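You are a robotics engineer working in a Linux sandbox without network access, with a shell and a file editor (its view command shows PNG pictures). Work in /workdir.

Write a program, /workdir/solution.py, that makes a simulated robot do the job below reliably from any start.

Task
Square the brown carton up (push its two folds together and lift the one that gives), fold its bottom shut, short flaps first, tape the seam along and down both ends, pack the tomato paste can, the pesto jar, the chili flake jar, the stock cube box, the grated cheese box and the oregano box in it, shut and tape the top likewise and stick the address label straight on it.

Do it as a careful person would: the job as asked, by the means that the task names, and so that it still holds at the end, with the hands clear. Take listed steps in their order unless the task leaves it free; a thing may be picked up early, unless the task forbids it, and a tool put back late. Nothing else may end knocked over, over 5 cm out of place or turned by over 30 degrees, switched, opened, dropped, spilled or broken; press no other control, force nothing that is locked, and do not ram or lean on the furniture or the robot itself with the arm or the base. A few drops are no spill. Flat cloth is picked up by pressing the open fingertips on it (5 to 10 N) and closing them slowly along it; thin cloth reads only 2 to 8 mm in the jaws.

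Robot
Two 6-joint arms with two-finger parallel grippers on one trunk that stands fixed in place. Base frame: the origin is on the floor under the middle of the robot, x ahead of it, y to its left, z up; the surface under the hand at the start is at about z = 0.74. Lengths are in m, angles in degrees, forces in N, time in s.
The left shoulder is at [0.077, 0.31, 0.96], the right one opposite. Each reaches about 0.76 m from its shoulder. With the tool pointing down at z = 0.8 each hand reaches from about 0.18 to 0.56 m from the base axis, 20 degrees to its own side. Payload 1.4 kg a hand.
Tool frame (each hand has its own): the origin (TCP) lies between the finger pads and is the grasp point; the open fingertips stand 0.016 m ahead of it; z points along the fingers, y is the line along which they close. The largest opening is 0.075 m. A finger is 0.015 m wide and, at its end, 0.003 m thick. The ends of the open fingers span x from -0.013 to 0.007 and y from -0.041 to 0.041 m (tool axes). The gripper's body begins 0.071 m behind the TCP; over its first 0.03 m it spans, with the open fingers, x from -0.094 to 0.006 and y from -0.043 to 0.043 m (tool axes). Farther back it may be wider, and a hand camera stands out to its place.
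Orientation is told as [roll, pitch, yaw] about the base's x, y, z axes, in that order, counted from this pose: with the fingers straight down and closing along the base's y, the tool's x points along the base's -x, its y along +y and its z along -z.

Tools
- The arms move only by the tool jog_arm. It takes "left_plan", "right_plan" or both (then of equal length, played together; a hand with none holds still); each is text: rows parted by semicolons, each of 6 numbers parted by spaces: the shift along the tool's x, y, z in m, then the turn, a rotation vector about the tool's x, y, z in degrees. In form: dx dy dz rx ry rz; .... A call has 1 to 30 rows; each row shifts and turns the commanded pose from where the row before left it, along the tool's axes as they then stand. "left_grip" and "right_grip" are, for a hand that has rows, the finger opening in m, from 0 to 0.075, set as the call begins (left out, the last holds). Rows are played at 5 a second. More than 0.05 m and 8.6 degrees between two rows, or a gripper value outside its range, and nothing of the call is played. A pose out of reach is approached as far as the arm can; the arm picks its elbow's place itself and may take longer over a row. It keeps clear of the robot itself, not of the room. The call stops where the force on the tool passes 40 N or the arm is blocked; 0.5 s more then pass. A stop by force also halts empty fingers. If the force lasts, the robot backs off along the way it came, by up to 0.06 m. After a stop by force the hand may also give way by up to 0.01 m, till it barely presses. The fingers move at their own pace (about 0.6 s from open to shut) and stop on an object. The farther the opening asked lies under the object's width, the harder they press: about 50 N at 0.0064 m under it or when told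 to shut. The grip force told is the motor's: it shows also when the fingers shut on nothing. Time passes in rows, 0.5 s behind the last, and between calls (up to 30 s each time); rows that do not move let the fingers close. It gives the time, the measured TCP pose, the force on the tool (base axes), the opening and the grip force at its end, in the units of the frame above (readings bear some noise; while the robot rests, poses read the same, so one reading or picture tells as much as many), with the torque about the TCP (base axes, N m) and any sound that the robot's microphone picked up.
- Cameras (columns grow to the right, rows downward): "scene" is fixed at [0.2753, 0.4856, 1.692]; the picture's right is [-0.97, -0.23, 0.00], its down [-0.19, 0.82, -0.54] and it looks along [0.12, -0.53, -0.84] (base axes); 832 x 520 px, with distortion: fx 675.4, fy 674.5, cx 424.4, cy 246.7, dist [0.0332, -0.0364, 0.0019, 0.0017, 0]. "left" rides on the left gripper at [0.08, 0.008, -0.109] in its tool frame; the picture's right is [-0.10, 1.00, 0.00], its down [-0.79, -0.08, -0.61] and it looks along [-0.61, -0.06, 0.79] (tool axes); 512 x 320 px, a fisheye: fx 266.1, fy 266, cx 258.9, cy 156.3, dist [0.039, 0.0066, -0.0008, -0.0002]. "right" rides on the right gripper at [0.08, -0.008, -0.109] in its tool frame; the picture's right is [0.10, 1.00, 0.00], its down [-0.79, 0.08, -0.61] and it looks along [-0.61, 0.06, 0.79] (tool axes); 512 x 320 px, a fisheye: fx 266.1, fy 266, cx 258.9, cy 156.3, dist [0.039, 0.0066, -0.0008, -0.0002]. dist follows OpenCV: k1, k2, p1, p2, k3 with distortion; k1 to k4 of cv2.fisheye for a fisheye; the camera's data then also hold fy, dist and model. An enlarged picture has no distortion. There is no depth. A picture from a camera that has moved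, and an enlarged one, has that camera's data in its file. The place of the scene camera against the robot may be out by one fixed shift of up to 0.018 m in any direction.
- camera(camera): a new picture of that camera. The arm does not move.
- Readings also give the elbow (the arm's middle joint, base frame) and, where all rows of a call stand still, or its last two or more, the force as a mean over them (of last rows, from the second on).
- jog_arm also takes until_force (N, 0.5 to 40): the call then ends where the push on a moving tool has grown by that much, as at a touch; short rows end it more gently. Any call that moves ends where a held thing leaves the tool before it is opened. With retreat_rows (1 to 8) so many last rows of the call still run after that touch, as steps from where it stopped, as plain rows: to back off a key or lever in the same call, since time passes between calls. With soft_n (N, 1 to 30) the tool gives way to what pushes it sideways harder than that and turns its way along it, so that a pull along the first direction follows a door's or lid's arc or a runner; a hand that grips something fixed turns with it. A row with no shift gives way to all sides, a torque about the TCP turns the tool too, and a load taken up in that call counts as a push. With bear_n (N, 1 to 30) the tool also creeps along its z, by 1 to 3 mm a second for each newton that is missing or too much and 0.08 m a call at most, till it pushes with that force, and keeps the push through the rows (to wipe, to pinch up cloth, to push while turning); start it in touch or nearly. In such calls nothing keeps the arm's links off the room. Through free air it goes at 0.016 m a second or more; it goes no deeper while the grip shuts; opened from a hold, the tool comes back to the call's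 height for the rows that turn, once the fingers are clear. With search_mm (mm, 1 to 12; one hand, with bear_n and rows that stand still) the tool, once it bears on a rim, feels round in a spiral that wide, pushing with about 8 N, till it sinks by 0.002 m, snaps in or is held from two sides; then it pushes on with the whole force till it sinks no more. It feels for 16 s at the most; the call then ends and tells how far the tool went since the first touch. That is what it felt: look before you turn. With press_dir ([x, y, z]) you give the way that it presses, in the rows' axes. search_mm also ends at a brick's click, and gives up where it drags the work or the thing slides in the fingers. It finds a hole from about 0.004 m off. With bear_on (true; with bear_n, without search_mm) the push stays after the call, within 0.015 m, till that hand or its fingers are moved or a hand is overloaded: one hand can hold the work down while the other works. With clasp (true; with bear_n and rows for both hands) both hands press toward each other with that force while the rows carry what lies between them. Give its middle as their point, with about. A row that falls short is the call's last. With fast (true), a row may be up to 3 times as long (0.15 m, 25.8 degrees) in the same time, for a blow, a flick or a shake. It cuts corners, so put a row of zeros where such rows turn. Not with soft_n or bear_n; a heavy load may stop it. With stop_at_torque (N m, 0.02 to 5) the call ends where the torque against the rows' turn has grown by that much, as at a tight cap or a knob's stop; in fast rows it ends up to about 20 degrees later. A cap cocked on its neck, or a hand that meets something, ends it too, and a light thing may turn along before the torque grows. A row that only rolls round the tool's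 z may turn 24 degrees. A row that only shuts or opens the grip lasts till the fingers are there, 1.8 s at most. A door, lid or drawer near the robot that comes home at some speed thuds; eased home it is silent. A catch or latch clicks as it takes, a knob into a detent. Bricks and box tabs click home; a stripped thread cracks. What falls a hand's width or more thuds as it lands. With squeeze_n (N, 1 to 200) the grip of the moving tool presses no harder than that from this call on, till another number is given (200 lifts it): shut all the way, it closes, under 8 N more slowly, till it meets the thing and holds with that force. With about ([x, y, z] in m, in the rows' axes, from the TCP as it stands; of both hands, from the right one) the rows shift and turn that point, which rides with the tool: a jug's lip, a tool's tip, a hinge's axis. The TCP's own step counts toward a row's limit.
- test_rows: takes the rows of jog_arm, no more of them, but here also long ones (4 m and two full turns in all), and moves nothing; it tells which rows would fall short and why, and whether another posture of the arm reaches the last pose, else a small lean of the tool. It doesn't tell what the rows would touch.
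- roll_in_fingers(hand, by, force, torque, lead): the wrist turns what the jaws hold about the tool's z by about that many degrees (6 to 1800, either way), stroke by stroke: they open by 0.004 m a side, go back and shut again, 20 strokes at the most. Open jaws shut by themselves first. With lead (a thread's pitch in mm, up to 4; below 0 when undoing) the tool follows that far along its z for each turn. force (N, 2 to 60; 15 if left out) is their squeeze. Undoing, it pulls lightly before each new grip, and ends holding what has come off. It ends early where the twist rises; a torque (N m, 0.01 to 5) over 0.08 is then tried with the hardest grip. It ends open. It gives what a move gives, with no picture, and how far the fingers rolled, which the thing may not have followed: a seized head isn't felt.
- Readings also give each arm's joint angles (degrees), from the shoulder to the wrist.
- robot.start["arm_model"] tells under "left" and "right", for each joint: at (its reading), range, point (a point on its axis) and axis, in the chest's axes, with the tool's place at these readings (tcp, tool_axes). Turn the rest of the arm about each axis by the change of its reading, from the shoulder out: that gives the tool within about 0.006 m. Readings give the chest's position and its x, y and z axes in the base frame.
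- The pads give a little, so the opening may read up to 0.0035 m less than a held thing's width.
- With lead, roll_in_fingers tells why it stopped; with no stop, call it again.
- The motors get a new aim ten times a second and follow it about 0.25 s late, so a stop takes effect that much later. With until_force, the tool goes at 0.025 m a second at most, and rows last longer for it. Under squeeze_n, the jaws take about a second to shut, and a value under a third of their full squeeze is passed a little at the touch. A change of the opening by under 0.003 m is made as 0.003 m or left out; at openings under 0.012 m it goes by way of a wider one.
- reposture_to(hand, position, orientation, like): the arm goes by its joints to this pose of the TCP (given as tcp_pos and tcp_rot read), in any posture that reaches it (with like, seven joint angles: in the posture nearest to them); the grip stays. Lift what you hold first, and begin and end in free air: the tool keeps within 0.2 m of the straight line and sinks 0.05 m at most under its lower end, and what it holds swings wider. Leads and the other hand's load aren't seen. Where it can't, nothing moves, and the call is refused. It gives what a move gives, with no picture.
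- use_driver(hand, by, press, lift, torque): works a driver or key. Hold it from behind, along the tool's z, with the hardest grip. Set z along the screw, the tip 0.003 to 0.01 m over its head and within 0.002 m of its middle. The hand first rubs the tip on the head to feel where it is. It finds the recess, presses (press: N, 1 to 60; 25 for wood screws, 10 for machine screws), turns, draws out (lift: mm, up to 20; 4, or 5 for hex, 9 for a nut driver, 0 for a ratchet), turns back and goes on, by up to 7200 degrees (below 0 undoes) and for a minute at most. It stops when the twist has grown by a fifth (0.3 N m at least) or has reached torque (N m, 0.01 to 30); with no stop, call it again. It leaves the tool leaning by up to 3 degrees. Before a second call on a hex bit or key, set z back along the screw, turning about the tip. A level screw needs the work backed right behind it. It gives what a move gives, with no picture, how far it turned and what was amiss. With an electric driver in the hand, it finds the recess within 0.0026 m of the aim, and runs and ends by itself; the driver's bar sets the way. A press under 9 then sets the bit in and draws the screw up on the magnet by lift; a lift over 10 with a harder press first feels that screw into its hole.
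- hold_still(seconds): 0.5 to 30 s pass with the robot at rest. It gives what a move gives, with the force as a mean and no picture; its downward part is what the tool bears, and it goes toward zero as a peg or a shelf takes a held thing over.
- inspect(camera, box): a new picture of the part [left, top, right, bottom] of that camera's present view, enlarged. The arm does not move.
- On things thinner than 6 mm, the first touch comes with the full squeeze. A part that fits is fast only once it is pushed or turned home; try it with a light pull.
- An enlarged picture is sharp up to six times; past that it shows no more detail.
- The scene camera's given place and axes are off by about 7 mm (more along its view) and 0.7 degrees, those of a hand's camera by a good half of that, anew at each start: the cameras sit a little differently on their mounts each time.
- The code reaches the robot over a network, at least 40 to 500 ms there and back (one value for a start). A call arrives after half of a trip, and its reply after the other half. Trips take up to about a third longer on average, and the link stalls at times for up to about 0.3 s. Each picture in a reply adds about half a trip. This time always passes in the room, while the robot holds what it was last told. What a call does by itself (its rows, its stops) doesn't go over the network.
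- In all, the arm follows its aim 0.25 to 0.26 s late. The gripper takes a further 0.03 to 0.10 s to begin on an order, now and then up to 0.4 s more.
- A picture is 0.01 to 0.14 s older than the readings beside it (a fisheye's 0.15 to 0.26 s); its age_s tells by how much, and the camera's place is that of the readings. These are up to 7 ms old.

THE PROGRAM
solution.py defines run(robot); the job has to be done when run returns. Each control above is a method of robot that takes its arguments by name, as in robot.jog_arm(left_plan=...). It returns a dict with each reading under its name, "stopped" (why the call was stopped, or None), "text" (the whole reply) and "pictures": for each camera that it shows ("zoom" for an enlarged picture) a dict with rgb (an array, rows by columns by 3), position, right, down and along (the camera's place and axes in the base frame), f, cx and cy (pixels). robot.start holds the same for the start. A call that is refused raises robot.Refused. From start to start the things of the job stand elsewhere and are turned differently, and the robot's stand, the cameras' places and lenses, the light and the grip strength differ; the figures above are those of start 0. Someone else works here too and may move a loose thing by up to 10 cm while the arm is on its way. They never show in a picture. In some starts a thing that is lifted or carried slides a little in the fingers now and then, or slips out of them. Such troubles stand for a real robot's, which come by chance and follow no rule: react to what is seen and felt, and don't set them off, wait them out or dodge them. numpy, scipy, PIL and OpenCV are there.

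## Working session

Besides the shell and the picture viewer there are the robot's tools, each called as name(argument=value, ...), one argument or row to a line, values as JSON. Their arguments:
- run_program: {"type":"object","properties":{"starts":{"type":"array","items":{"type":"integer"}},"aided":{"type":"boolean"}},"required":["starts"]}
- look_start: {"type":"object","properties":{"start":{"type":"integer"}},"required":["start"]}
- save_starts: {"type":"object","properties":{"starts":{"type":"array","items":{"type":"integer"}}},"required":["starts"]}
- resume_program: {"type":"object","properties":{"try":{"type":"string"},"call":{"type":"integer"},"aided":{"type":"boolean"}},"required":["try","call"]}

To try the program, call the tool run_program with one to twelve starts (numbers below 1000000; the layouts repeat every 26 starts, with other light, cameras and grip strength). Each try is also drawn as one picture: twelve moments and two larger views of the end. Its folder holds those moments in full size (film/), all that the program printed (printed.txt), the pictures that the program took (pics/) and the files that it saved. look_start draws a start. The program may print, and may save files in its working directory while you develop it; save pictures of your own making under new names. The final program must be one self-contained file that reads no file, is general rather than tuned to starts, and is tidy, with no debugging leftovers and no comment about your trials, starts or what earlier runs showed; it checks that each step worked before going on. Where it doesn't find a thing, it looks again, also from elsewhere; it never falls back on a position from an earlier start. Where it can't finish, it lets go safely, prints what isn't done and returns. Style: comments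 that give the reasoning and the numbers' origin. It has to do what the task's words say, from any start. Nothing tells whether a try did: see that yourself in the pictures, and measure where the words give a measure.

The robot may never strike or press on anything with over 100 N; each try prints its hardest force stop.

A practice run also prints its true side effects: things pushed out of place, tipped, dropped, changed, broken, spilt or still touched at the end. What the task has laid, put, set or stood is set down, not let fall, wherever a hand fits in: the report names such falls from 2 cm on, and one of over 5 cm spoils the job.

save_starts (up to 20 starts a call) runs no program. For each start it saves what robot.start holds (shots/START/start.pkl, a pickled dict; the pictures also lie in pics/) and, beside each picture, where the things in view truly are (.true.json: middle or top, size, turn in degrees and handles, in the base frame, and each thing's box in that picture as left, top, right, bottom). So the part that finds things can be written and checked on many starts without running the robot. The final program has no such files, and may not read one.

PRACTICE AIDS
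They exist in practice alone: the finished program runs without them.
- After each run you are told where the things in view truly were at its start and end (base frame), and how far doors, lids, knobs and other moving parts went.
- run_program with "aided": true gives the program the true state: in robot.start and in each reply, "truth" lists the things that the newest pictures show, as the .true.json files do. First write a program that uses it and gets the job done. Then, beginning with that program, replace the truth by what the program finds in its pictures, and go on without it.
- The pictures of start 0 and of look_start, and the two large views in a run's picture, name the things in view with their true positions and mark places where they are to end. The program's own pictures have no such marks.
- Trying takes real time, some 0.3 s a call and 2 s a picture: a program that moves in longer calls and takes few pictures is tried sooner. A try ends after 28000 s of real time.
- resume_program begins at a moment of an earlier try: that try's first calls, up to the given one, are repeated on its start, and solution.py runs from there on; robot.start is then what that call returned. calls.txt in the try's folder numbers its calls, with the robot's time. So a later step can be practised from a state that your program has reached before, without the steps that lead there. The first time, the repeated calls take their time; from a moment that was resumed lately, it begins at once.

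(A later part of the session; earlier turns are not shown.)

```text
truly, at the start (base frame, m): brown carton middle [0.511, 0.081, 0.742], turned -99.0 degrees; tomato paste can middle [0.445, 0.433, 0.78], turned -94.0 degrees; brown carton inside top [0.467, 0.088, 0.828], turned -99.0 degrees; pesto jar middle [0.543, 0.434, 0.782], turned -89.0 degrees; chili flake jar middle [0.641, 0.436, 0.784], turned -84.0 degrees; stock cube box middle [0.447, 0.333, 0.764], turned -90.0 degrees; grated cheese box middle [0.545, 0.334, 0.778], turned -85.0 degrees; oregano box middle [0.643, 0.336, 0.774], turned -91.0 degrees; address label middle [0.62, -0.287, 0.815], turned -73.0 degrees; brown carton back bottom flap middle [0.391, -0.072, 0.752], turned to 0.0 degrees (shut 90.0, open 0.0); brown carton right bottom flap middle [0.389, -0.108, 0.745], turned to -0.0 degrees (shut 90.0, open 0.0); brown carton front bottom flap middle [0.418, 0.095, 0.742], turned to 0.0 degrees (shut 90.0, open 0.0); brown carton back wall middle [0.484, -0.087, 0.752], turned to 178.0 degrees (shut 90.0, open 0.0); brown carton left bottom flap middle [0.427, 0.13, 0.749], turned to 0.0 degrees (shut 90.0, open 0.0); brown carton left wall middle [0.516, 0.115, 0.749], turned to 2.0 degrees (shut 90.0, open 0.0); brown carton back top flap middle [0.576, -0.102, 0.752], turned to 0.0 degrees (shut 90.0, open 0.0)
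truly, at the end (base frame, m): brown carton middle [0.511, 0.081, 0.742], turned -99.0 degrees; tomato paste can middle [0.445, 0.433, 0.78], turned -94.0 degrees; brown carton inside top [0.467, 0.088, 0.828], turned -99.0 degrees; pesto jar middle [0.543, 0.434, 0.782], turned -89.0 degrees; chili flake jar middle [0.641, 0.436, 0.784], turned -84.0 degrees; stock cube box middle [0.447, 0.333, 0.764], turned -90.0 degrees; grated cheese box middle [0.545, 0.334, 0.778], turned -85.0 degrees; oregano box middle [0.643, 0.336, 0.774], turned -91.0 degrees; address label middle [0.62, -0.287, 0.815], turned -73.0 degrees; red tape gun middle [0.451, -0.384, 0.778], turned 80.0 degrees; packing board middle [0.452, -0.383, 0.744], turned -100.0 degrees; goods board middle [0.544, 0.384, 0.744], turned -89.0 degrees; brown carton left bottom flap middle [0.427, 0.13, 0.749], turned to 0.0 degrees (shut 90.0, open 0.0)
truly, parts that move: brown carton back bottom flap turns from 90 (shut) to 0 (open) degrees: 0 at the start, 0 to 0 on the way, 0 at the end; brown carton right bottom flap turns from 90 (shut) to 0 (open) degrees: -0 at the start, -0 to -0 on the way, -0 at the end; brown carton front bottom flap turns from 90 (shut) to 0 (open) degrees: 0 at the start, 0 to 0 on the way, 0 at the end; brown carton back wall turns from 90 (shut) to 0 (open) degrees: 178 at the start, 178 to 178 on the way, 178 at the end; brown carton left bottom flap turns from 90 (shut) to 0 (open) degrees: 0 at the start, 0 to 0 on the way, 0 at the end; brown carton left wall turns from 90 (shut) to 0 (open) degrees: 2 at the start, 2 to 2 on the way, 2 at the end; brown carton back top flap turns from 90 (shut) to 0 (open) degrees: 0 at the start, 0 to 0 on the way, 0 at the end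; brown carton left top flap turns from 90 (shut) to 0 (open) degrees: 0 at the start, 0 to 0 on the way, 0 at the end

start 4: the program ran to its end; ended at 106 s after 52 calls; force stops 0; side effects: none; picture: runs/078_start4/film.png
truly, at the start (base frame, m): tomato paste can middle [0.588, 0.262, 0.78], turned 90.0 degrees; brown carton inside top [0.445, 0.06, 0.828], turned -90.0 degrees; pesto jar middle [0.49, 0.254, 0.782], turned 95.0 degrees; chili flake jar middle [0.392, 0.246, 0.784], turned 100.0 degrees; stock cube box middle [0.58, 0.362, 0.764], turned 94.0 degrees; grated cheese box middle [0.482, 0.354, 0.778], turned 99.0 degrees; oregano box middle [0.384, 0.346, 0.774], turned 93.0 degrees; address label middle [0.604, -0.345, 0.815], turned -90.0 degrees; brown carton back bottom flap middle [0.396, -0.11, 0.752], turned to 0.0 degrees (shut 90.0, open 0.0); brown carton front bottom flap middle [0.396, 0.06, 0.742], turned to 0.0 degrees (shut 90.0, open 0.0); brown carton left bottom flap middle [0.4, 0.095, 0.749], turned to 0.0 degrees (shut 90.0, open 0.0); brown carton back wall middle [0.49, -0.11, 0.752], turned to 178.0 degrees (shut 90.0, open 0.0); brown carton left wall middle [0.49, 0.095, 0.749], turned to 2.0 degrees (shut 90.0, open 0.0); brown carton back top flap middle [0.584, -0.11, 0.752], turned to 0.0 degrees (shut 90.0, open 0.0); brown carton front top flap middle [0.584, 0.06, 0.742], turned to 0.0 degrees (shut 90.0, open 0.0); brown carton left top flap middle [0.58, 0.095, 0.749], turned to 0.0 degrees (shut 90.0, open 0.0)
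truly, at the end (base frame, m): brown carton middle [0.49, 0.06, 0.742], turned -90.0 degrees; tomato paste can middle [0.588, 0.262, 0.78], turned 90.0 degrees; brown carton inside top [0.445, 0.06, 0.828], turned -90.0 degrees; pesto jar middle [0.49, 0.254, 0.782], turned 95.0 degrees; chili flake jar middle [0.392, 0.246, 0.784], turned 100.0 degrees; stock cube box middle [0.58, 0.362, 0.764], turned 94.0 degrees; grated cheese box middle [0.482, 0.354, 0.778], turned 99.0 degrees; oregano box middle [0.384, 0.346, 0.774], turned 93.0 degrees; address label middle [0.604, -0.345, 0.815], turned -90.0 degrees; red tape gun middle [0.42, -0.435, 0.778], turned 90.0 degrees; packing board middle [0.42, -0.435, 0.744], turned -90.0 degrees; goods board middle [0.486, 0.304, 0.744], turned 95.0 degrees; brown carton right bottom flap middle [0.4, -0.145, 0.745], turned to -0.0 degrees (shut 90.0, open 0.0); label feeder middle [0.63, -0.345, 0.777], turned -90.0 degrees; brown carton back bottom flap middle [0.396, -0.11, 0.752], turned to 0.0 degrees (shut 90.0, open 0.0); brown carton right wall middle [0.49, -0.145, 0.745], turned to 2.0 degrees (shut 90.0, open 0.0)
truly, parts that move: brown carton back bottom flap turns from 90 (shut) to 0 (open) degrees: 0 at the start, 0 to 0 on the way, 0 at the end; brown carton front bottom flap turns from 90 (shut) to 0 (open) degrees: 0 at the start, 0 to 0 on the way, 0 at the end; brown carton left bottom flap turns from 90 (shut) to 0 (open) degrees: 0 at the start, 0 to 0 on the way, 0 at the end; brown carton back wall turns from 90 (shut) to 0 (open) degrees: 178 at the start, 178 to 178 on the way, 178 at the end; brown carton left wall turns from 90 (shut) to 0 (open) degrees: 2 at the start, 2 to 2 on the way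, 2 at the end; brown carton back top flap turns from 90 (shut) to 0 (open) degrees: 0 at the start, 0 to 0 on the way, 0 at the end; brown carton front top flap turns from 90 (shut) to 0 (open) degrees: 0 at the start, 0 to 0 on the way, 0 at the end; brown carton left top flap turns from 90 (shut) to 0 (open) degrees: 0 at the start, 0 to 0 on the way, 0 at the end

start 5: the program ran to its end; ended at 124 s after 57 calls; force stops 0; side effects: none; picture: runs/078_start5/film.png
truly, at the start (base frame, m): brown carton middle [0.4, -0.092, 0.742], turned -62.0 degrees; tomato paste can middle [0.358, 0.211, 0.78], turned -83.0 degrees; brown carton inside top [0.361, -0.114, 0.828], turned -62.0 degrees; pesto jar middle [0.454, 0.231, 0.782], turned -78.0 degrees; chili flake jar middle [0.55, 0.251, 0.784], turned -73.0 degrees; stock cube box middle [0.378, 0.113, 0.764], turned -79.0 degrees; grated cheese box middle [0.474, 0.133, 0.778], turned -74.0 degrees; oregano box middle [0.57, 0.153, 0.774], turned -80.0 degrees; address label middle [0.511, -0.506, 0.815], turned -97.0 degrees; brown carton front bottom flap middle [0.317, -0.137, 0.742], turned to 0.0 degrees (shut 90.0, open 0.0); brown carton back bottom flap middle [0.398, -0.286, 0.752], turned to 0.0 degrees (shut 90.0, open 0.0); brown carton left bottom flap middle [0.304, -0.104, 0.749], turned to 0.0 degrees (shut 90.0, open 0.0); brown carton back wall middle [0.481, -0.242, 0.752], turned to 178.0 degrees (shut 90.0, open 0.0); brown carton left wall middle [0.383, -0.062, 0.749], turned to 2.0 degrees (shut 90.0, open 0.0); brown carton front top flap middle [0.482, -0.048, 0.742], turned to 0.0 degrees (shut 90.0, open 0.0); brown carton left top flap middle [0.462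, -0.019, 0.749], turned to 0.0 degrees (shut 90.0, open 0.0)
truly, at the end (base frame, m): brown carton middle [0.4, -0.092, 0.742], turned -62.0 degrees; tomato paste can middle [0.358, 0.211, 0.78], turned -83.0 degrees; brown carton inside top [0.361, -0.114, 0.828], turned -62.0 degrees; pesto jar middle [0.454, 0.231, 0.782], turned -78.0 degrees; chili flake jar middle [0.55, 0.251, 0.784], turned -73.0 degrees; stock cube box middle [0.378, 0.113, 0.764], turned -79.0 degrees; grated cheese box middle [0.474, 0.133, 0.778], turned -74.0 degrees; oregano box middle [0.57, 0.153, 0.774], turned -80.0 degrees; address label middle [0.511, -0.506, 0.815], turned -97.0 degrees; red tape gun middle [0.354, -0.629, 0.778], turned 88.0 degrees; brown carton back bottom flap middle [0.398, -0.286, 0.752], turned to 0.0 degrees (shut 90.0, open 0.0); brown carton right bottom flap middle [0.418, -0.315, 0.745], turned to -0.0 degrees (shut 90.0, open 0.0); packing board middle [0.354, -0.628, 0.744], turned -92.0 degrees; label feeder middle [0.537, -0.509, 0.777], turned -97.0 degrees; brown carton back wall middle [0.481, -0.242, 0.752], turned to 178.0 degrees (shut 90.0, open 0.0); brown carton right wall middle [0.498, -0.273, 0.745], turned to 2.0 degrees (shut 90.0, open 0.0)
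truly, parts that move: brown carton front bottom flap turns from 90 (shut) to 0 (open) degrees: 0 at the start, 0 to 0 on the way, 0 at the end; brown carton back bottom flap turns from 90 (shut) to 0 (open) degrees: 0 at the start, 0 to 0 on the way, 0 at the end; brown carton left bottom flap turns from 90 (shut) to 0 (open) degrees: 0 at the start, 0 to 0 on the way, 0 at the end; brown carton back wall turns from 90 (shut) to 0 (open) degrees: 178 at the start, 178 to 178 on the way, 178 at the end; brown carton left wall turns from 90 (shut) to 0 (open) degrees: 2 at the start, 2 to 2 on the way, 2 at the end; brown carton front top flap turns from 90 (shut) to 0 (open) degrees: 0 at the start, 0 to 0 on the way, 0 at the end; brown carton left top flap turns from 90 (shut) to 0 (open) degrees: 0 at the start, 0 to 0 on the way, 0 at the end; brown carton back top flap turns from 90 (shut) to 0 (open) degrees: 0 at the start, 0 to 0 on the way, 0 at the end

start 6: the program ran to its end; ended at 116 s after 57 calls; force stops 0; side effects: none; picture: runs/078_start6/film.png
truly, at the start (base frame, m): brown carton middle [0.431, 0.081, 0.742], turned -86.0 degrees; tomato paste can middle [0.504, 0.274, 0.78], turned 80.0 degrees; brown carton inside top [0.387, 0.078, 0.828], turned -86.0 degrees; pesto jar middle [0.406, 0.282, 0.782], turned 85.0 degrees; chili flake jar middle [0.308, 0.29, 0.784], turned 90.0 degrees; stock cube box middle [0.511, 0.374, 0.764], turned 84.0 degrees; grated cheese box middle [0.414, 0.381, 0.778], turned 89.0 degrees; oregano box middle [0.316, 0.389, 0.774], turned 83.0 degrees; address label middle [0.564, -0.337, 0.815], turned -95.0 degrees; brown carton back bottom flap middle [0.349, -0.095, 0.752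], turned to 0.0 degrees (shut 90.0, open 0.0); goods board middle [0.41, 0.332, 0.744], turned 85.0 degrees; brown carton front bottom flap middle [0.338, 0.075, 0.742], turned to 0.0 degrees (shut 90.0, open 0.0); brown carton left bottom flap middle [0.339, 0.11, 0.749], turned to 0.0 degrees (shut 90.0, open 0.0); brown carton back wall middle [0.443, -0.089, 0.752], turned to 178.0 degrees (shut 90.0, open 0.0); brown carton left wall middle [0.429, 0.116, 0.749], turned to 2.0 degrees (shut 90.0, open 0.0); brown carton back top flap middle [0.536, -0.083, 0.752], turned to 0.0 degrees (shut 90.0, open 0.0)
truly, at the end (base frame, m): brown carton middle [0.431, 0.081, 0.742], turned -86.0 degrees; tomato paste can middle [0.504, 0.274, 0.78], turned 80.0 degrees; brown carton inside top [0.387, 0.078, 0.828], turned -86.0 degrees; pesto jar middle [0.406, 0.282, 0.782], turned 85.0 degrees; chili flake jar middle [0.308, 0.29, 0.784], turned 90.0 degrees; stock cube box middle [0.511, 0.374, 0.764], turned 84.0 degrees; grated cheese box middle [0.414, 0.381, 0.778], turned 89.0 degrees; oregano box middle [0.316, 0.389, 0.774], turned 83.0 degrees; address label middle [0.564, -0.337, 0.815], turned -95.0 degrees; red tape gun middle [0.39, -0.485, 0.778], turned 76.0 degrees; packing board middle [0.39, -0.485, 0.744], turned -104.0 degrees; goods board middle [0.41, 0.332, 0.744], turned 85.0 degrees; label feeder middle [0.59, -0.34, 0.777], turned -95.0 degrees; brown carton right bottom flap middle [0.355, -0.13, 0.745], turned to -0.0 degrees (shut 90.0, open 0.0); brown carton left bottom flap middle [0.339, 0.11, 0.749], turned to 0.0 degrees (shut 90.0, open 0.0)
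truly, parts that move: brown carton back bottom flap turns from 90 (shut) to 0 (open) degrees: 0 at the start, 0 to 0 on the way, 0 at the end; brown carton front bottom flap turns from 90 (shut) to 0 (open) degrees: 0 at the start, 0 to 0 on the way, 0 at the end; brown carton left bottom flap turns from 90 (shut) to 0 (open) degrees: 0 at the start, 0 to 0 on the way, 0 at the end; brown carton back wall turns from 90 (shut) to 0 (open) degrees: 178 at the start, 178 to 178 on the way, 178 at the end; brown carton left wall turns from 90 (shut) to 0 (open) degrees: 2 at the start, 2 to 2 on the way, 2 at the end; brown carton back top flap turns from 90 (shut) to 0 (open) degrees: 0 at the start, 0 to 0 on the way, 0 at the end; brown carton left top flap turns from 90 (shut) to 0 (open) degrees: 0 at the start, 0 to 0 on the way, 0 at the end; brown carton front top flap turns from 90 (shut) to 0 (open) degrees: 0 at the start, 0 to 0 on the way, 0 at the end

start 8: the program ran to its end; ended at 114 s after 56 calls; force stops 0; side effects: none; picture: runs/078_start8/film.png
truly, at the start (base frame, m): brown carton middle [0.49, -0.107, 0.742], turned -98.0 degrees; tomato paste can middle [0.621, 0.135, 0.78], turned 86.0 degrees; brown carton inside top [0.446, -0.101, 0.828], turned -98.0 degrees; pesto jar middle [0.523, 0.133, 0.782], turned 91.0 degrees; chili flake jar middle [0.425, 0.131, 0.784], turned 96.0 degrees; stock cube box middle [0.618, 0.235, 0.764], turned 90.0 degrees; grated cheese box middle [0.52, 0.233, 0.778], turned 95.0 degrees; oregano box middle [0.422, 0.231, 0.774], turned 89.0 degrees; address label middle [0.568, -0.47, 0.815], turned -89.0 degrees; brown carton front bottom flap middle [0.397, -0.094, 0.742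], turned to 0.0 degrees (shut 90.0, open 0.0); brown carton back bottom flap middle [0.374, -0.263, 0.752], turned to 0.0 degrees (shut 90.0, open 0.0); brown carton left bottom flap middle [0.406, -0.06, 0.749], turned to 0.0 degrees (shut 90.0, open 0.0); brown carton right bottom flap middle [0.374, -0.298, 0.745], turned to -0.0 degrees (shut 90.0, open 0.0); brown carton left wall middle [0.495, -0.072, 0.749], turned to 2.0 degrees (shut 90.0, open 0.0); brown carton back wall middle [0.467, -0.275, 0.752], turned to 178.0 degrees (shut 90.0, open 0.0); brown carton front top flap middle [0.583, -0.119, 0.742], turned to 0.0 degrees (shut 90.0, open 0.0)
truly, at the end (base frame, m): brown carton middle [0.49, -0.107, 0.742], turned -98.0 degrees; tomato paste can middle [0.621, 0.135, 0.78], turned 86.0 degrees; brown carton inside top [0.446, -0.101, 0.828], turned -98.0 degrees; pesto jar middle [0.523, 0.133, 0.782], turned 91.0 degrees; chili flake jar middle [0.425, 0.131, 0.784], turned 96.0 degrees; stock cube box middle [0.618, 0.235, 0.764], turned 90.0 degrees; grated cheese box middle [0.52, 0.233, 0.778], turned 95.0 degrees; oregano box middle [0.422, 0.231, 0.774], turned 89.0 degrees; address label middle [0.568, -0.47, 0.815], turned -89.0 degrees; brown carton right bottom flap middle [0.374, -0.298, 0.745], turned to -0.0 degrees (shut 90.0, open 0.0); red tape gun middle [0.416, -0.614, 0.778], turned 90.0 degrees; brown carton back bottom flap middle [0.374, -0.263, 0.752], turned to 0.0 degrees (shut 90.0, open 0.0); brown carton right wall middle [0.463, -0.31, 0.745], turned to 2.0 degrees (shut 90.0, open 0.0); brown carton back wall middle [0.467, -0.275, 0.752], turned to 178.0 degrees (shut 90.0, open 0.0); packing board middle [0.417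, -0.613, 0.744], turned -90.0 degrees; label feeder middle [0.594, -0.469, 0.777], turned -89.0 degrees
truly, parts that move: brown carton front bottom flap turns from 90 (shut) to 0 (open) degrees: 0 at the start, 0 to 0 on the way, 0 at the end; brown carton back bottom flap turns from 90 (shut) to 0 (open) degrees: 0 at the start, 0 to 0 on the way, 0 at the end; brown carton left bottom flap turns from 90 (shut) to 0 (open) degrees: 0 at the start, 0 to 0 on the way, 0 at the end; brown carton right bottom flap turns from 90 (shut) to 0 (open) degrees: -0 at the start, -0 to -0 on the way, -0 at the end; brown carton left wall turns from 90 (shut) to 0 (open) degrees: 2 at the start, 2 to 2 on the way, 2 at the end; brown carton back wall turns from 90 (shut) to 0 (open) degrees: 178 at the start, 178 to 178 on the way, 178 at the end; brown carton front top flap turns from 90 (shut) to 0 (open) degrees: 0 at the start, 0 to 0 on the way, 0 at the end; brown carton back top flap turns from 90 (shut) to 0 (open) degrees: 0 at the start, 0 to 0 on the way, 0 at the end

start 9: the program ran to its end; ended at 118 s after 56 calls; force stops 0; side effects: none; picture: runs/078_start9/film.png
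truly, at the start (base frame, m): brown carton middle [0.481, -0.006, 0.742], turned -71.0 degrees; tomato paste can middle [0.365, 0.324, 0.78], turned -99.0 degrees; brown carton inside top [0.439, -0.02, 0.828], turned -71.0 degrees; pesto jar middle [0.463, 0.316, 0.782], turned -94.0 degrees; chili flake jar middle [0.56, 0.309, 0.784], turned -89.0 degrees; stock cube box middle [0.357, 0.224, 0.764], turned -95.0 degrees; grated cheese box middle [0.455, 0.217, 0.778], turned -90.0 degrees; oregano box middle [0.553, 0.209, 0.774], turned -96.0 degrees; address label middle [0.573, -0.378, 0.815], turned -72.0 degrees; brown carton front bottom flap middle [0.392, -0.036, 0.742], turned to 0.0 degrees (shut 90.0, open 0.0); brown carton left bottom flap middle [0.384, -0.002, 0.749], turned to 0.0 degrees (shut 90.0, open 0.0); goods board middle [0.459, 0.267, 0.744], turned -94.0 degrees; brown carton back bottom flap middle [0.447, -0.197, 0.752], turned to 0.0 degrees (shut 90.0, open 0.0); brown carton left wall middle [0.47, 0.028, 0.749], turned to 2.0 degrees (shut 90.0, open 0.0); brown carton back wall middle [0.536, -0.167, 0.752], turned to 178.0 degrees (shut 90.0, open 0.0); brown carton left top flap middle [0.555, 0.057, 0.749], turned to 0.0 degrees (shut 90.0, open 0.0)
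truly, at the end (base frame, m): brown carton middle [0.481, -0.006, 0.742], turned -71.0 degrees; tomato paste can middle [0.365, 0.324, 0.78], turned -99.0 degrees; brown carton inside top [0.439, -0.02, 0.828], turned -71.0 degrees; pesto jar middle [0.463, 0.316, 0.782], turned -94.0 degrees; chili flake jar middle [0.56, 0.309, 0.784], turned -89.0 degrees; stock cube box middle [0.357, 0.224, 0.764], turned -95.0 degrees; grated cheese box middle [0.455, 0.217, 0.778], turned -90.0 degrees; oregano box middle [0.553, 0.209, 0.774], turned -96.0 degrees; address label middle [0.573, -0.378, 0.815], turned -72.0 degrees; red tape gun middle [0.389, -0.48, 0.778], turned 75.0 degrees; packing board middle [0.389, -0.479, 0.744], turned -105.0 degrees; goods board middle [0.459, 0.267, 0.744], turned -94.0 degrees; brown carton right bottom flap middle [0.462, -0.229, 0.745], turned to -0.0 degrees (shut 90.0, open 0.0); brown carton back bottom flap middle [0.447, -0.197, 0.752], turned to 0.0 degrees (shut 90.0, open 0.0); label feeder middle [0.598, -0.37, 0.777], turned -72.0 degrees
truly, parts that move: brown carton front bottom flap turns from 90 (shut) to 0 (open) degrees: 0 at the start, 0 to 0 on the way, 0 at the end; brown carton left bottom flap turns from 90 (shut) to 0 (open) degrees: 0 at the start, 0 to 0 on the way, 0 at the end; brown carton back bottom flap turns from 90 (shut) to 0 (open) degrees: 0 at the start, 0 to 0 on the way, 0 at the end; brown carton left wall turns from 90 (shut) to 0 (open) degrees: 2 at the start, 2 to 2 on the way, 2 at the end; brown carton back wall turns from 90 (shut) to 0 (open) degrees: 178 at the start, 178 to 178 on the way, 178 at the end; brown carton left top flap turns from 90 (shut) to 0 (open) degrees: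 0 at the start, 0 to 0 on the way, 0 at the end; brown carton front top flap turns from 90 (shut) to 0 (open) degrees: 0 at the start, 0 to 0 on the way, 0 at the end; brown carton back top flap turns from 90 (shut) to 0 (open) degrees: 0 at the start, 0 to 0 on the way, 0 at the end

start 10: the program ran to its end; ended at 128 s after 57 calls; force stops 0; side effects: none; picture: runs/078_start10/film.png
truly, at the start (base frame, m): brown carton middle [0.419, 0.063, 0.742], turned -65.0 degrees; tomato paste can middle [0.54, 0.29, 0.78], turned 87.0 degrees; brown carton inside top [0.379, 0.044, 0.828], turned -65.0 degrees; pesto jar middle [0.442, 0.287, 0.782], turned 92.0 degrees; chili flake jar middle [0.344, 0.285, 0.784], turned 97.0 degrees; stock cube box middle [0.537, 0.39, 0.764], turned 91.0 degrees; grated cheese box middle [0.439, 0.387, 0.778], turned 96.0 degrees; oregano box middle [0.341, 0.385, 0.774], turned 90.0 degrees; address label middle [0.543, -0.352, 0.815], turned -60.0 degrees; brown carton left bottom flap middle [0.323, 0.057, 0.749], turned to 0.0 degrees (shut 90.0, open 0.0); brown carton front bottom flap middle [0.334, 0.023, 0.742], turned to 0.0 degrees (shut 90.0, open 0.0); brown carton left wall middle [0.405, 0.095, 0.749], turned to 2.0 degrees (shut 90.0, open 0.0); brown carton back bottom flap middle [0.406, -0.131, 0.752], turned to 0.0 degrees (shut 90.0, open 0.0); brown carton back wall middle [0.491, -0.091, 0.752], turned to 178.0 degrees (shut 90.0, open 0.0); goods board middle [0.44, 0.337, 0.744], turned 92.0 degrees; brown carton left top flap middle [0.486, 0.133, 0.749], turned to 0.0 degrees (shut 90.0, open 0.0)
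truly, at the end (base frame, m): brown carton middle [0.419, 0.063, 0.742], turned -65.0 degrees; tomato paste can middle [0.54, 0.29, 0.78], turned 87.0 degrees; brown carton inside top [0.379, 0.044, 0.828], turned -65.0 degrees; pesto jar middle [0.442, 0.287, 0.782], turned 92.0 degrees; chili flake jar middle [0.344, 0.285, 0.784], turned 97.0 degrees; stock cube box middle [0.537, 0.39, 0.764], turned 91.0 degrees; grated cheese box middle [0.439, 0.387, 0.778], turned 96.0 degrees; oregano box middle [0.341, 0.385, 0.774], turned 90.0 degrees; address label middle [0.543, -0.352, 0.815], turned -60.0 degrees; red tape gun middle [0.383, -0.443, 0.778], turned 87.0 degrees; packing board middle [0.383, -0.442, 0.744], turned -93.0 degrees; goods board middle [0.44, 0.337, 0.744], turned 92.0 degrees; label feeder middle [0.565, -0.339, 0.777], turned -60.0 degrees; brown carton right bottom flap middle [0.424, -0.161, 0.745], turned to -0.0 degrees (shut 90.0, open 0.0); brown carton back bottom flap middle [0.406, -0.131, 0.752], turned to 0.0 degrees (shut 90.0, open 0.0)
truly, parts that move: brown carton left bottom flap turns from 90 (shut) to 0 (open) degrees: 0 at the start, 0 to 0 on the way, 0 at the end; brown carton front bottom flap turns from 90 (shut) to 0 (open) degrees: 0 at the start, 0 to 0 on the way, 0 at the end; brown carton left wall turns from 90 (shut) to 0 (open) degrees: 2 at the start, 2 to 2 on the way, 2 at the end; brown carton back bottom flap turns from 90 (shut) to 0 (open) degrees: 0 at the start, 0 to 0 on the way, 0 at the end; brown carton back wall turns from 90 (shut) to 0 (open) degrees: 178 at the start, 178 to 178 on the way, 178 at the end; brown carton left top flap turns from 90 (shut) to 0 (open) degrees: 0 at the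 start, 0 to 0 on the way, 0 at the end; brown carton front top flap turns from 90 (shut) to 0 (open) degrees: 0 at the start, 0 to 0 on the way, 0 at the end; brown carton back top flap turns from 90 (shut) to 0 (open) degrees: 0 at the start, 0 to 0 on the way, 0 at the end

start 11: the program ran to its end; ended at 116 s after 53 calls; force stops 0; side effects: none; picture: runs/078_start11/film.png
truly, at the start (base frame, m): brown carton middle [0.457, -0.085, 0.742], turned -96.0 degrees; tomato paste can middle [0.416, 0.256, 0.78], turned -90.0 degrees; brown carton inside top [0.413, -0.08, 0.828], turned -96.0 degrees; pesto jar middle [0.513, 0.265, 0.782], turned -85.0 degrees; chili flake jar middle [0.611, 0.273, 0.784], turned -80.0 degrees; stock cube box middle [0.425, 0.156, 0.764], turned -86.0 degrees; grated cheese box middle [0.522, 0.165, 0.778], turned -81.0 degrees; oregano box middle [0.62, 0.174, 0.774], turned -87.0 degrees; address label middle [0.625, -0.458, 0.815], turned -74.0 degrees; brown carton front bottom flap middle [0.364, -0.074, 0.742], turned to 0.0 degrees (shut 90.0, open 0.0); brown carton left bottom flap middle [0.371, -0.04, 0.749], turned to 0.0 degrees (shut 90.0, open 0.0); brown carton back bottom flap middle [0.345, -0.243, 0.752], turned to 0.0 degrees (shut 90.0, open 0.0); brown carton left wall middle [0.461, -0.05, 0.749], turned to 2.0 degrees (shut 90.0, open 0.0); brown carton back wall middle [0.438, -0.254, 0.752], turned to 178.0 degrees (shut 90.0, open 0.0); brown carton left top flap middle [0.55, -0.06, 0.749], turned to 0.0 degrees (shut 90.0, open 0.0); brown carton front top flap middle [0.55, -0.095, 0.742], turned to 0.0 degrees (shut 90.0, open 0.0)
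truly, at the end (base frame, m): brown carton middle [0.457, -0.085, 0.742], turned -96.0 degrees; tomato paste can middle [0.416, 0.256, 0.78], turned -90.0 degrees; brown carton inside top [0.413, -0.08, 0.828], turned -96.0 degrees; pesto jar middle [0.513, 0.265, 0.782], turned -85.0 degrees; chili flake jar middle [0.611, 0.273, 0.784], turned -80.0 degrees; stock cube box middle [0.425, 0.156, 0.764], turned -86.0 degrees; grated cheese box middle [0.522, 0.165, 0.778], turned -81.0 degrees; oregano box middle [0.62, 0.174, 0.774], turned -87.0 degrees; address label middle [0.625, -0.458, 0.815], turned -74.0 degrees; red tape gun middle [0.42, -0.568, 0.778], turned 85.0 degrees; brown carton right bottom flap middle [0.345, -0.279, 0.745], turned to -0.0 degrees (shut 90.0, open 0.0); brown carton back bottom flap middle [0.345, -0.243, 0.752], turned to 0.0 degrees (shut 90.0, open 0.0); packing board middle [0.42, -0.568, 0.744], turned -95.0 degrees; brown carton right wall middle [0.434, -0.289, 0.745], turned to 2.0 degrees (shut 90.0, open 0.0); brown carton back wall middle [0.438, -0.254, 0.752], turned to 178.0 degrees (shut 90.0, open 0.0); brown carton right top flap middle [0.524, -0.298, 0.745], turned to -0.0 degrees (shut 90.0, open 0.0)
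truly, parts that move: brown carton front bottom flap turns from 90 (shut) to 0 (open) degrees: 0 at the start, 0 to 0 on the way, 0 at the end; brown carton left bottom flap turns from 90 (shut) to 0 (open) degrees: 0 at the start, 0 to 0 on the way, 0 at the end; brown carton back bottom flap turns from 90 (shut) to 0 (open) degrees: 0 at the start, 0 to 0 on the way, 0 at the end; brown carton left wall turns from 90 (shut) to 0 (open) degrees: 2 at the start, 2 to 2 on the way, 2 at the end; brown carton back wall turns from 90 (shut) to 0 (open) degrees: 178 at the start, 178 to 178 on the way, 178 at the end; brown carton left top flap turns from 90 (shut) to 0 (open) degrees: 0 at the start, 0 to 0 on the way, 0 at the end; brown carton front top flap turns from 90 (shut) to 0 (open) degrees: 0 at the start, 0 to 0 on the way, 0 at the end; brown carton back top flap turns from 90 (shut) to 0 (open) degrees: 0 at the start, 0 to 0 on the way, 0 at the end

start 12: the program ran to its end; ended at 145 s after 58 calls; force stops 0; side effects: none; picture: runs/078_start12/film.png
truly, at the start (base frame, m): brown carton middle [0.463, 0.03, 0.742], turned -65.0 degrees; tomato paste can middle [0.362, 0.371, 0.78], turned -94.0 degrees; brown carton inside top [0.422, 0.011, 0.828], turned -65.0 degrees; pesto jar middle [0.46, 0.373, 0.782], turned -89.0 degrees; chili flake jar middle [0.558, 0.374, 0.784], turned -84.0 degrees; stock cube box middle [0.364, 0.271, 0.764], turned -90.0 degrees; grated cheese box middle [0.462, 0.273, 0.778], turned -85.0 degrees; oregano box middle [0.56, 0.274, 0.774], turned -91.0 degrees; address label middle [0.554, -0.37, 0.815], turned -80.0 degrees; brown carton left bottom flap middle [0.366, 0.024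, 0.749], turned to 0.0 degrees (shut 90.0, open 0.0); brown carton front bottom flap middle [0.377, -0.01, 0.742], turned to 0.0 degrees (shut 90.0, open 0.0); brown carton back bottom flap middle [0.448, -0.164, 0.752], turned to 0.0 degrees (shut 90.0, open 0.0); brown carton left wall middle [0.448, 0.062, 0.749], turned to 2.0 degrees (shut 90.0, open 0.0); brown carton back wall middle [0.534, -0.125, 0.752], turned to 178.0 degrees (shut 90.0, open 0.0); goods board middle [0.461, 0.323, 0.744], turned -89.0 degrees; brown carton left top flap middle [0.53, 0.099, 0.749], turned to 0.0 degrees (shut 90.0, open 0.0)
truly, at the end (base frame, m): brown carton middle [0.463, 0.03, 0.742], turned -65.0 degrees; tomato paste can middle [0.362, 0.371, 0.78], turned -94.0 degrees; brown carton inside top [0.422, 0.011, 0.828], turned -65.0 degrees; pesto jar middle [0.46, 0.373, 0.782], turned -89.0 degrees; chili flake jar middle [0.558, 0.374, 0.784], turned -84.0 degrees; stock cube box middle [0.364, 0.271, 0.764], turned -90.0 degrees; grated cheese box middle [0.462, 0.273, 0.778], turned -85.0 degrees; oregano box middle [0.56, 0.274, 0.774], turned -91.0 degrees; address label middle [0.554, -0.37, 0.815], turned -80.0 degrees; red tape gun middle [0.398, -0.466, 0.778], turned 86.0 degrees; packing board middle [0.399, -0.466, 0.744], turned -94.0 degrees; goods board middle [0.461, 0.323, 0.744], turned -89.0 degrees; label feeder middle [0.58, -0.365, 0.777], turned -80.0 degrees; brown carton right bottom flap middle [0.467, -0.194, 0.745], turned to -0.0 degrees (shut 90.0, open 0.0); brown carton back bottom flap middle [0.448, -0.164, 0.752], turned to 0.0 degrees (shut 90.0, open 0.0)
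truly, parts that move: brown carton left bottom flap turns from 90 (shut) to 0 (open) degrees: 0 at the start, 0 to 0 on the way, 0 at the end; brown carton front bottom flap turns from 90 (shut) to 0 (open) degrees: 0 at the start, 0 to 0 on the way, 0 at the end; brown carton back bottom flap turns from 90 (shut) to 0 (open) degrees: 0 at the start, 0 to 0 on the way, 0 at the end; brown carton left wall turns from 90 (shut) to 0 (open) degrees: 2 at the start, 2 to 2 on the way, 2 at the end; brown carton back wall turns from 90 (shut) to 0 (open) degrees: 178 at the start, 178 to 178 on the way, 178 at the end; brown carton left top flap turns from 90 (shut) to 0 (open) degrees: 0 at the start, 0 to 0 on the way, 0 at the end; brown carton front top flap turns from 90 (shut) to 0 (open) degrees: 0 at the start, 0 to 0 on the way, 0 at the end; brown carton back top flap turns from 90 (shut) to 0 (open) degrees: 0 at the start, 0 to 0 on the way, 0 at the end
```

```bash
cd /workdir; for d in $(ls -d runs/* | sort -t/ -k2 -n | tail -12); do echo $d $(cat $d/out.txt | tr '\n' '|') $(tail -1 $d/printed.txt); done
```

```text
runs/078_start0 carton error 0,2 1.0 cpu 4|== saved survey call 57|cpu 5|
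runs/078_start1 carton error 20,6 0.2 cpu 4|no look label [0.623, -0.432, 0.815]|== saved survey call 54|cpu 6|
runs/078_start10 carton error 8,-3 -0.6 cpu 4|== saved survey call 57|cpu 5|
runs/078_start11 carton error 2,7 0.8 cpu 3|no look label [0.625, -0.458, 0.815]|== saved survey call 53|cpu 5|
runs/078_start12 carton error -6,0 -0.2 cpu 4|== saved survey call 58|cpu 5|
runs/078_start2 carton error -10,5 1.3 cpu 4|no look label [0.614, -0.492, 0.815]|== saved survey call 52|cpu 6|
runs/078_start3 carton error 16,6 0.3 cpu 4|no look label [0.62, -0.287, 0.815]|== saved survey call 53|cpu 6|
runs/078_start4 carton error 2,-12 -2.8 cpu 4|no look label [0.604, -0.345, 0.815]|== saved survey call 52|cpu 6|
runs/078_start5 carton error 7,0 0.8 cpu 4|== saved survey call 57|cpu 5|
runs/078_start6 carton error 3,2 0.6 cpu 4|== saved survey call 57|cpu 5|
runs/078_start8 carton error -3,3 0.6 cpu 4|== saved survey call 56|cpu 5|
runs/078_start9 carton error 7,-6 -1.6 cpu 3|== saved survey call 56|cpu 5|
```

run_program(
  starts=[13,14,15,16,17,18,19,20,21,22,23,24],
  aided=true,
)

```text
start 13: the program ran to its end; ended at 111 s after 57 calls; force stops 0; side effects: none; picture: runs/079_start13/film.png
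truly, at the start (base frame, m): brown carton middle [0.42, -0.121, 0.742], turned -55.0 degrees; tomato paste can middle [0.548, 0.12, 0.78], turned 84.0 degrees; brown carton inside top [0.383, -0.147, 0.828], turned -55.0 degrees; pesto jar middle [0.45, 0.122, 0.782], turned 89.0 degrees; chili flake jar middle [0.352, 0.124, 0.784], turned 94.0 degrees; stock cube box middle [0.55, 0.22, 0.764], turned 88.0 degrees; grated cheese box middle [0.452, 0.222, 0.778], turned 93.0 degrees; oregano box middle [0.354, 0.224, 0.774], turned 87.0 degrees; address label middle [0.524, -0.476, 0.815], turned -115.0 degrees; brown carton left bottom flap middle [0.326, -0.144, 0.749], turned to 0.0 degrees (shut 90.0, open 0.0); brown carton front bottom flap middle [0.343, -0.175, 0.742], turned to 0.0 degrees (shut 90.0, open 0.0); brown carton left wall middle [0.4, -0.092, 0.749], turned to 2.0 degrees (shut 90.0, open 0.0); brown carton back bottom flap middle [0.441, -0.314, 0.752], turned to 0.0 degrees (shut 90.0, open 0.0); brown carton back wall middle [0.518, -0.26, 0.752], turned to 178.0 degrees (shut 90.0, open 0.0); brown carton left top flap middle [0.473, -0.04, 0.749], turned to 0.0 degrees (shut 90.0, open 0.0); brown carton front top flap middle [0.497, -0.067, 0.742], turned to 0.0 degrees (shut 90.0, open 0.0)
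truly, at the end (base frame, m): brown carton middle [0.42, -0.121, 0.742], turned -55.0 degrees; tomato paste can middle [0.548, 0.12, 0.78], turned 84.0 degrees; brown carton inside top [0.383, -0.147, 0.828], turned -55.0 degrees; pesto jar middle [0.45, 0.122, 0.782], turned 89.0 degrees; chili flake jar middle [0.352, 0.124, 0.784], turned 94.0 degrees; stock cube box middle [0.55, 0.22, 0.764], turned 88.0 degrees; grated cheese box middle [0.452, 0.222, 0.778], turned 93.0 degrees; oregano box middle [0.354, 0.224, 0.774], turned 87.0 degrees; address label middle [0.524, -0.476, 0.815], turned -115.0 degrees; red tape gun middle [0.363, -0.581, 0.778], turned 87.0 degrees; packing board middle [0.364, -0.581, 0.744], turned -93.0 degrees; brown carton back bottom flap middle [0.441, -0.314, 0.752], turned to 0.0 degrees (shut 90.0, open 0.0); brown carton right bottom flap middle [0.465, -0.34, 0.745], turned to -0.0 degrees (shut 90.0, open 0.0); label feeder middle [0.548, -0.487, 0.777], turned -115.0 degrees; brown carton front bottom flap middle [0.343, -0.175, 0.742], turned to 0.0 degrees (shut 90.0, open 0.0); brown carton back wall middle [0.518, -0.26, 0.752], turned to 178.0 degrees (shut 90.0, open 0.0)
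truly, parts that move: brown carton left bottom flap turns from 90 (shut) to 0 (open) degrees: 0 at the start, 0 to 0 on the way, 0 at the end; brown carton front bottom flap turns from 90 (shut) to 0 (open) degrees: 0 at the start, 0 to 0 on the way, 0 at the end; brown carton left wall turns from 90 (shut) to 0 (open) degrees: 2 at the start, 2 to 2 on the way, 2 at the end; brown carton back bottom flap turns from 90 (shut) to 0 (open) degrees: 0 at the start, 0 to 0 on the way, 0 at the end; brown carton back wall turns from 90 (shut) to 0 (open) degrees: 178 at the start, 178 to 178 on the way, 178 at the end; brown carton left top flap turns from 90 (shut) to 0 (open) degrees: 0 at the start, 0 to 0 on the way, 0 at the end; brown carton front top flap turns from 90 (shut) to 0 (open) degrees: 0 at the start, 0 to 0 on the way, 0 at the end; brown carton back top flap turns from 90 (shut) to 0 (open) degrees: 0 at the start, 0 to 0 on the way, 0 at the end

start 14: the program ran to its end; ended at 96 s after 57 calls; force stops 0; side effects: none; picture: runs/079_start14/film.png
truly, at the start (base frame, m): brown carton middle [0.362, -0.038, 0.742], turned -88.0 degrees; tomato paste can middle [0.56, 0.158, 0.78], turned 78.0 degrees; brown carton inside top [0.317, -0.039, 0.828], turned -88.0 degrees; pesto jar middle [0.463, 0.17, 0.782], turned 83.0 degrees; chili flake jar middle [0.365, 0.183, 0.784], turned 88.0 degrees; stock cube box middle [0.573, 0.257, 0.764], turned 82.0 degrees; grated cheese box middle [0.475, 0.27, 0.778], turned 87.0 degrees; oregano box middle [0.378, 0.282, 0.774], turned 81.0 degrees; address label middle [0.529, -0.476, 0.815], turned -64.0 degrees; brown carton back bottom flap middle [0.275, -0.211, 0.752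], turned to 0.0 degrees (shut 90.0, open 0.0); brown carton back wall middle [0.369, -0.207, 0.752], turned to 178.0 degrees (shut 90.0, open 0.0); brown carton front bottom flap middle [0.268, -0.041, 0.742], turned to 0.0 degrees (shut 90.0, open 0.0); brown carton left bottom flap middle [0.271, -0.006, 0.749], turned to 0.0 degrees (shut 90.0, open 0.0); brown carton left wall middle [0.361, -0.003, 0.749], turned to 2.0 degrees (shut 90.0, open 0.0); brown carton back top flap middle [0.462, -0.204, 0.752], turned to 0.0 degrees (shut 90.0, open 0.0); brown carton front top flap middle [0.456, -0.034, 0.742], turned to 0.0 degrees (shut 90.0, open 0.0)
truly, at the end (base frame, m): brown carton middle [0.362, -0.038, 0.742], turned -88.0 degrees; tomato paste can middle [0.56, 0.158, 0.78], turned 78.0 degrees; brown carton inside top [0.317, -0.039, 0.828], turned -88.0 degrees; pesto jar middle [0.463, 0.17, 0.782], turned 83.0 degrees; chili flake jar middle [0.365, 0.183, 0.784], turned 88.0 degrees; stock cube box middle [0.573, 0.257, 0.764], turned 82.0 degrees; grated cheese box middle [0.475, 0.27, 0.778], turned 87.0 degrees; oregano box middle [0.378, 0.282, 0.774], turned 81.0 degrees; address label middle [0.529, -0.476, 0.815], turned -64.0 degrees; goods board middle [0.469, 0.22, 0.744], turned 83.0 degrees; blue t-shirt middle [0.598, 0.454, 0.784], its own corners (two of the hem, then the upper outer ends) [[0.709, 0.458, 0.743], [0.595, 0.455, 0.741], [0.698, 0.525, 0.741], [0.673, 0.395, 0.741]], the middle of its top edge [0.475, 0.486, 0.743], 12% lying open; carton leaflet middle [0.787, -0.034, 0.873], turned -86.0 degrees; brown carton left top flap middle [0.45, 0.001, 0.749], turned to 0.0 degrees (shut 90.0, open 0.0); brown carton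 front top flap middle [0.456, -0.034, 0.742], turned to 0.0 degrees (shut 90.0, open 0.0); brown carton left bottom flap middle [0.271, -0.006, 0.749], turned to 0.0 degrees (shut 90.0, open 0.0); brown carton left wall middle [0.361, -0.003, 0.749], turned to 2.0 degrees (shut 90.0, open 0.0)
truly, parts that move: brown carton back bottom flap turns from 90 (shut) to 0 (open) degrees: 0 at the start, 0 to 0 on the way, 0 at the end; brown carton back wall turns from 90 (shut) to 0 (open) degrees: 178 at the start, 178 to 178 on the way, 178 at the end; brown carton front bottom flap turns from 90 (shut) to 0 (open) degrees: 0 at the start, 0 to 0 on the way, 0 at the end; brown carton left bottom flap turns from 90 (shut) to 0 (open) degrees: 0 at the start, 0 to 0 on the way, 0 at the end; brown carton left wall turns from 90 (shut) to 0 (open) degrees: 2 at the start, 2 to 2 on the way, 2 at the end; brown carton back top flap turns from 90 (shut) to 0 (open) degrees: 0 at the start, 0 to 0 on the way, 0 at the end; brown carton front top flap turns from 90 (shut) to 0 (open) degrees: 0 at the start, 0 to 0 on the way, 0 at the end; brown carton left top flap turns from 90 (shut) to 0 (open) degrees: 0 at the start, 0 to 0 on the way, 0 at the end

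start 15: the program ran to its end; ended at 124 s after 53 calls; force stops 0; side effects: none; picture: runs/079_start15/film.png
truly, at the start (base frame, m): brown carton middle [0.496, 0.046, 0.742], turned -81.0 degrees; tomato paste can middle [0.389, 0.353, 0.78], turned -92.0 degrees; brown carton inside top [0.452, 0.039, 0.828], turned -81.0 degrees; pesto jar middle [0.487, 0.359, 0.782], turned -87.0 degrees; chili flake jar middle [0.585, 0.365, 0.784], turned -82.0 degrees; stock cube box middle [0.395, 0.254, 0.764], turned -88.0 degrees; grated cheese box middle [0.493, 0.259, 0.778], turned -83.0 degrees; oregano box middle [0.591, 0.265, 0.774], turned -89.0 degrees; address label middle [0.617, -0.352, 0.815], turned -86.0 degrees; brown carton front bottom flap middle [0.404, 0.031, 0.742], turned to 0.0 degrees (shut 90.0, open 0.0); brown carton back bottom flap middle [0.431, -0.137, 0.752], turned to 0.0 degrees (shut 90.0, open 0.0); brown carton left bottom flap middle [0.402, 0.066, 0.749], turned to 0.0 degrees (shut 90.0, open 0.0); brown carton back wall middle [0.523, -0.122, 0.752], turned to 178.0 degrees (shut 90.0, open 0.0); brown carton left wall middle [0.491, 0.08, 0.749], turned to 2.0 degrees (shut 90.0, open 0.0); goods board middle [0.49, 0.309, 0.744], turned -87.0 degrees; brown carton front top flap middle [0.589, 0.061, 0.742], turned to 0.0 degrees (shut 90.0, open 0.0)
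truly, at the end (base frame, m): brown carton middle [0.496, 0.046, 0.742], turned -81.0 degrees; tomato paste can middle [0.389, 0.353, 0.78], turned -92.0 degrees; brown carton inside top [0.452, 0.039, 0.828], turned -81.0 degrees; pesto jar middle [0.487, 0.359, 0.782], turned -87.0 degrees; chili flake jar middle [0.585, 0.365, 0.784], turned -82.0 degrees; stock cube box middle [0.395, 0.254, 0.764], turned -88.0 degrees; grated cheese box middle [0.493, 0.259, 0.778], turned -83.0 degrees; oregano box middle [0.591, 0.265, 0.774], turned -89.0 degrees; address label middle [0.617, -0.352, 0.815], turned -86.0 degrees; red tape gun middle [0.441, -0.458, 0.778], turned 104.0 degrees; packing board middle [0.441, -0.458, 0.744], turned -76.0 degrees; goods board middle [0.49, 0.309, 0.744], turned -87.0 degrees; brown carton right bottom flap middle [0.44, -0.171, 0.745], turned to -0.0 degrees (shut 90.0, open 0.0); brown carton back bottom flap middle [0.431, -0.137, 0.752], turned to 0.0 degrees (shut 90.0, open 0.0)
truly, parts that move: brown carton front bottom flap turns from 90 (shut) to 0 (open) degrees: 0 at the start, 0 to 0 on the way, 0 at the end; brown carton back bottom flap turns from 90 (shut) to 0 (open) degrees: 0 at the start, 0 to 0 on the way, 0 at the end; brown carton left bottom flap turns from 90 (shut) to 0 (open) degrees: 0 at the start, 0 to 0 on the way, 0 at the end; brown carton back wall turns from 90 (shut) to 0 (open) degrees: 178 at the start, 178 to 178 on the way, 178 at the end; brown carton left wall turns from 90 (shut) to 0 (open) degrees: 2 at the start, 2 to 2 on the way, 2 at the end; brown carton front top flap turns from 90 (shut) to 0 (open) degrees: 0 at the start, 0 to 0 on the way, 0 at the end; brown carton left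 top flap turns from 90 (shut) to 0 (open) degrees: 0 at the start, 0 to 0 on the way, 0 at the end; brown carton back top flap turns from 90 (shut) to 0 (open) degrees: 0 at the start, 0 to 0 on the way, 0 at the end

start 16: the program ran to its end; ended at 116 s after 54 calls; force stops 0; side effects: none; picture: runs/079_start16/film.png
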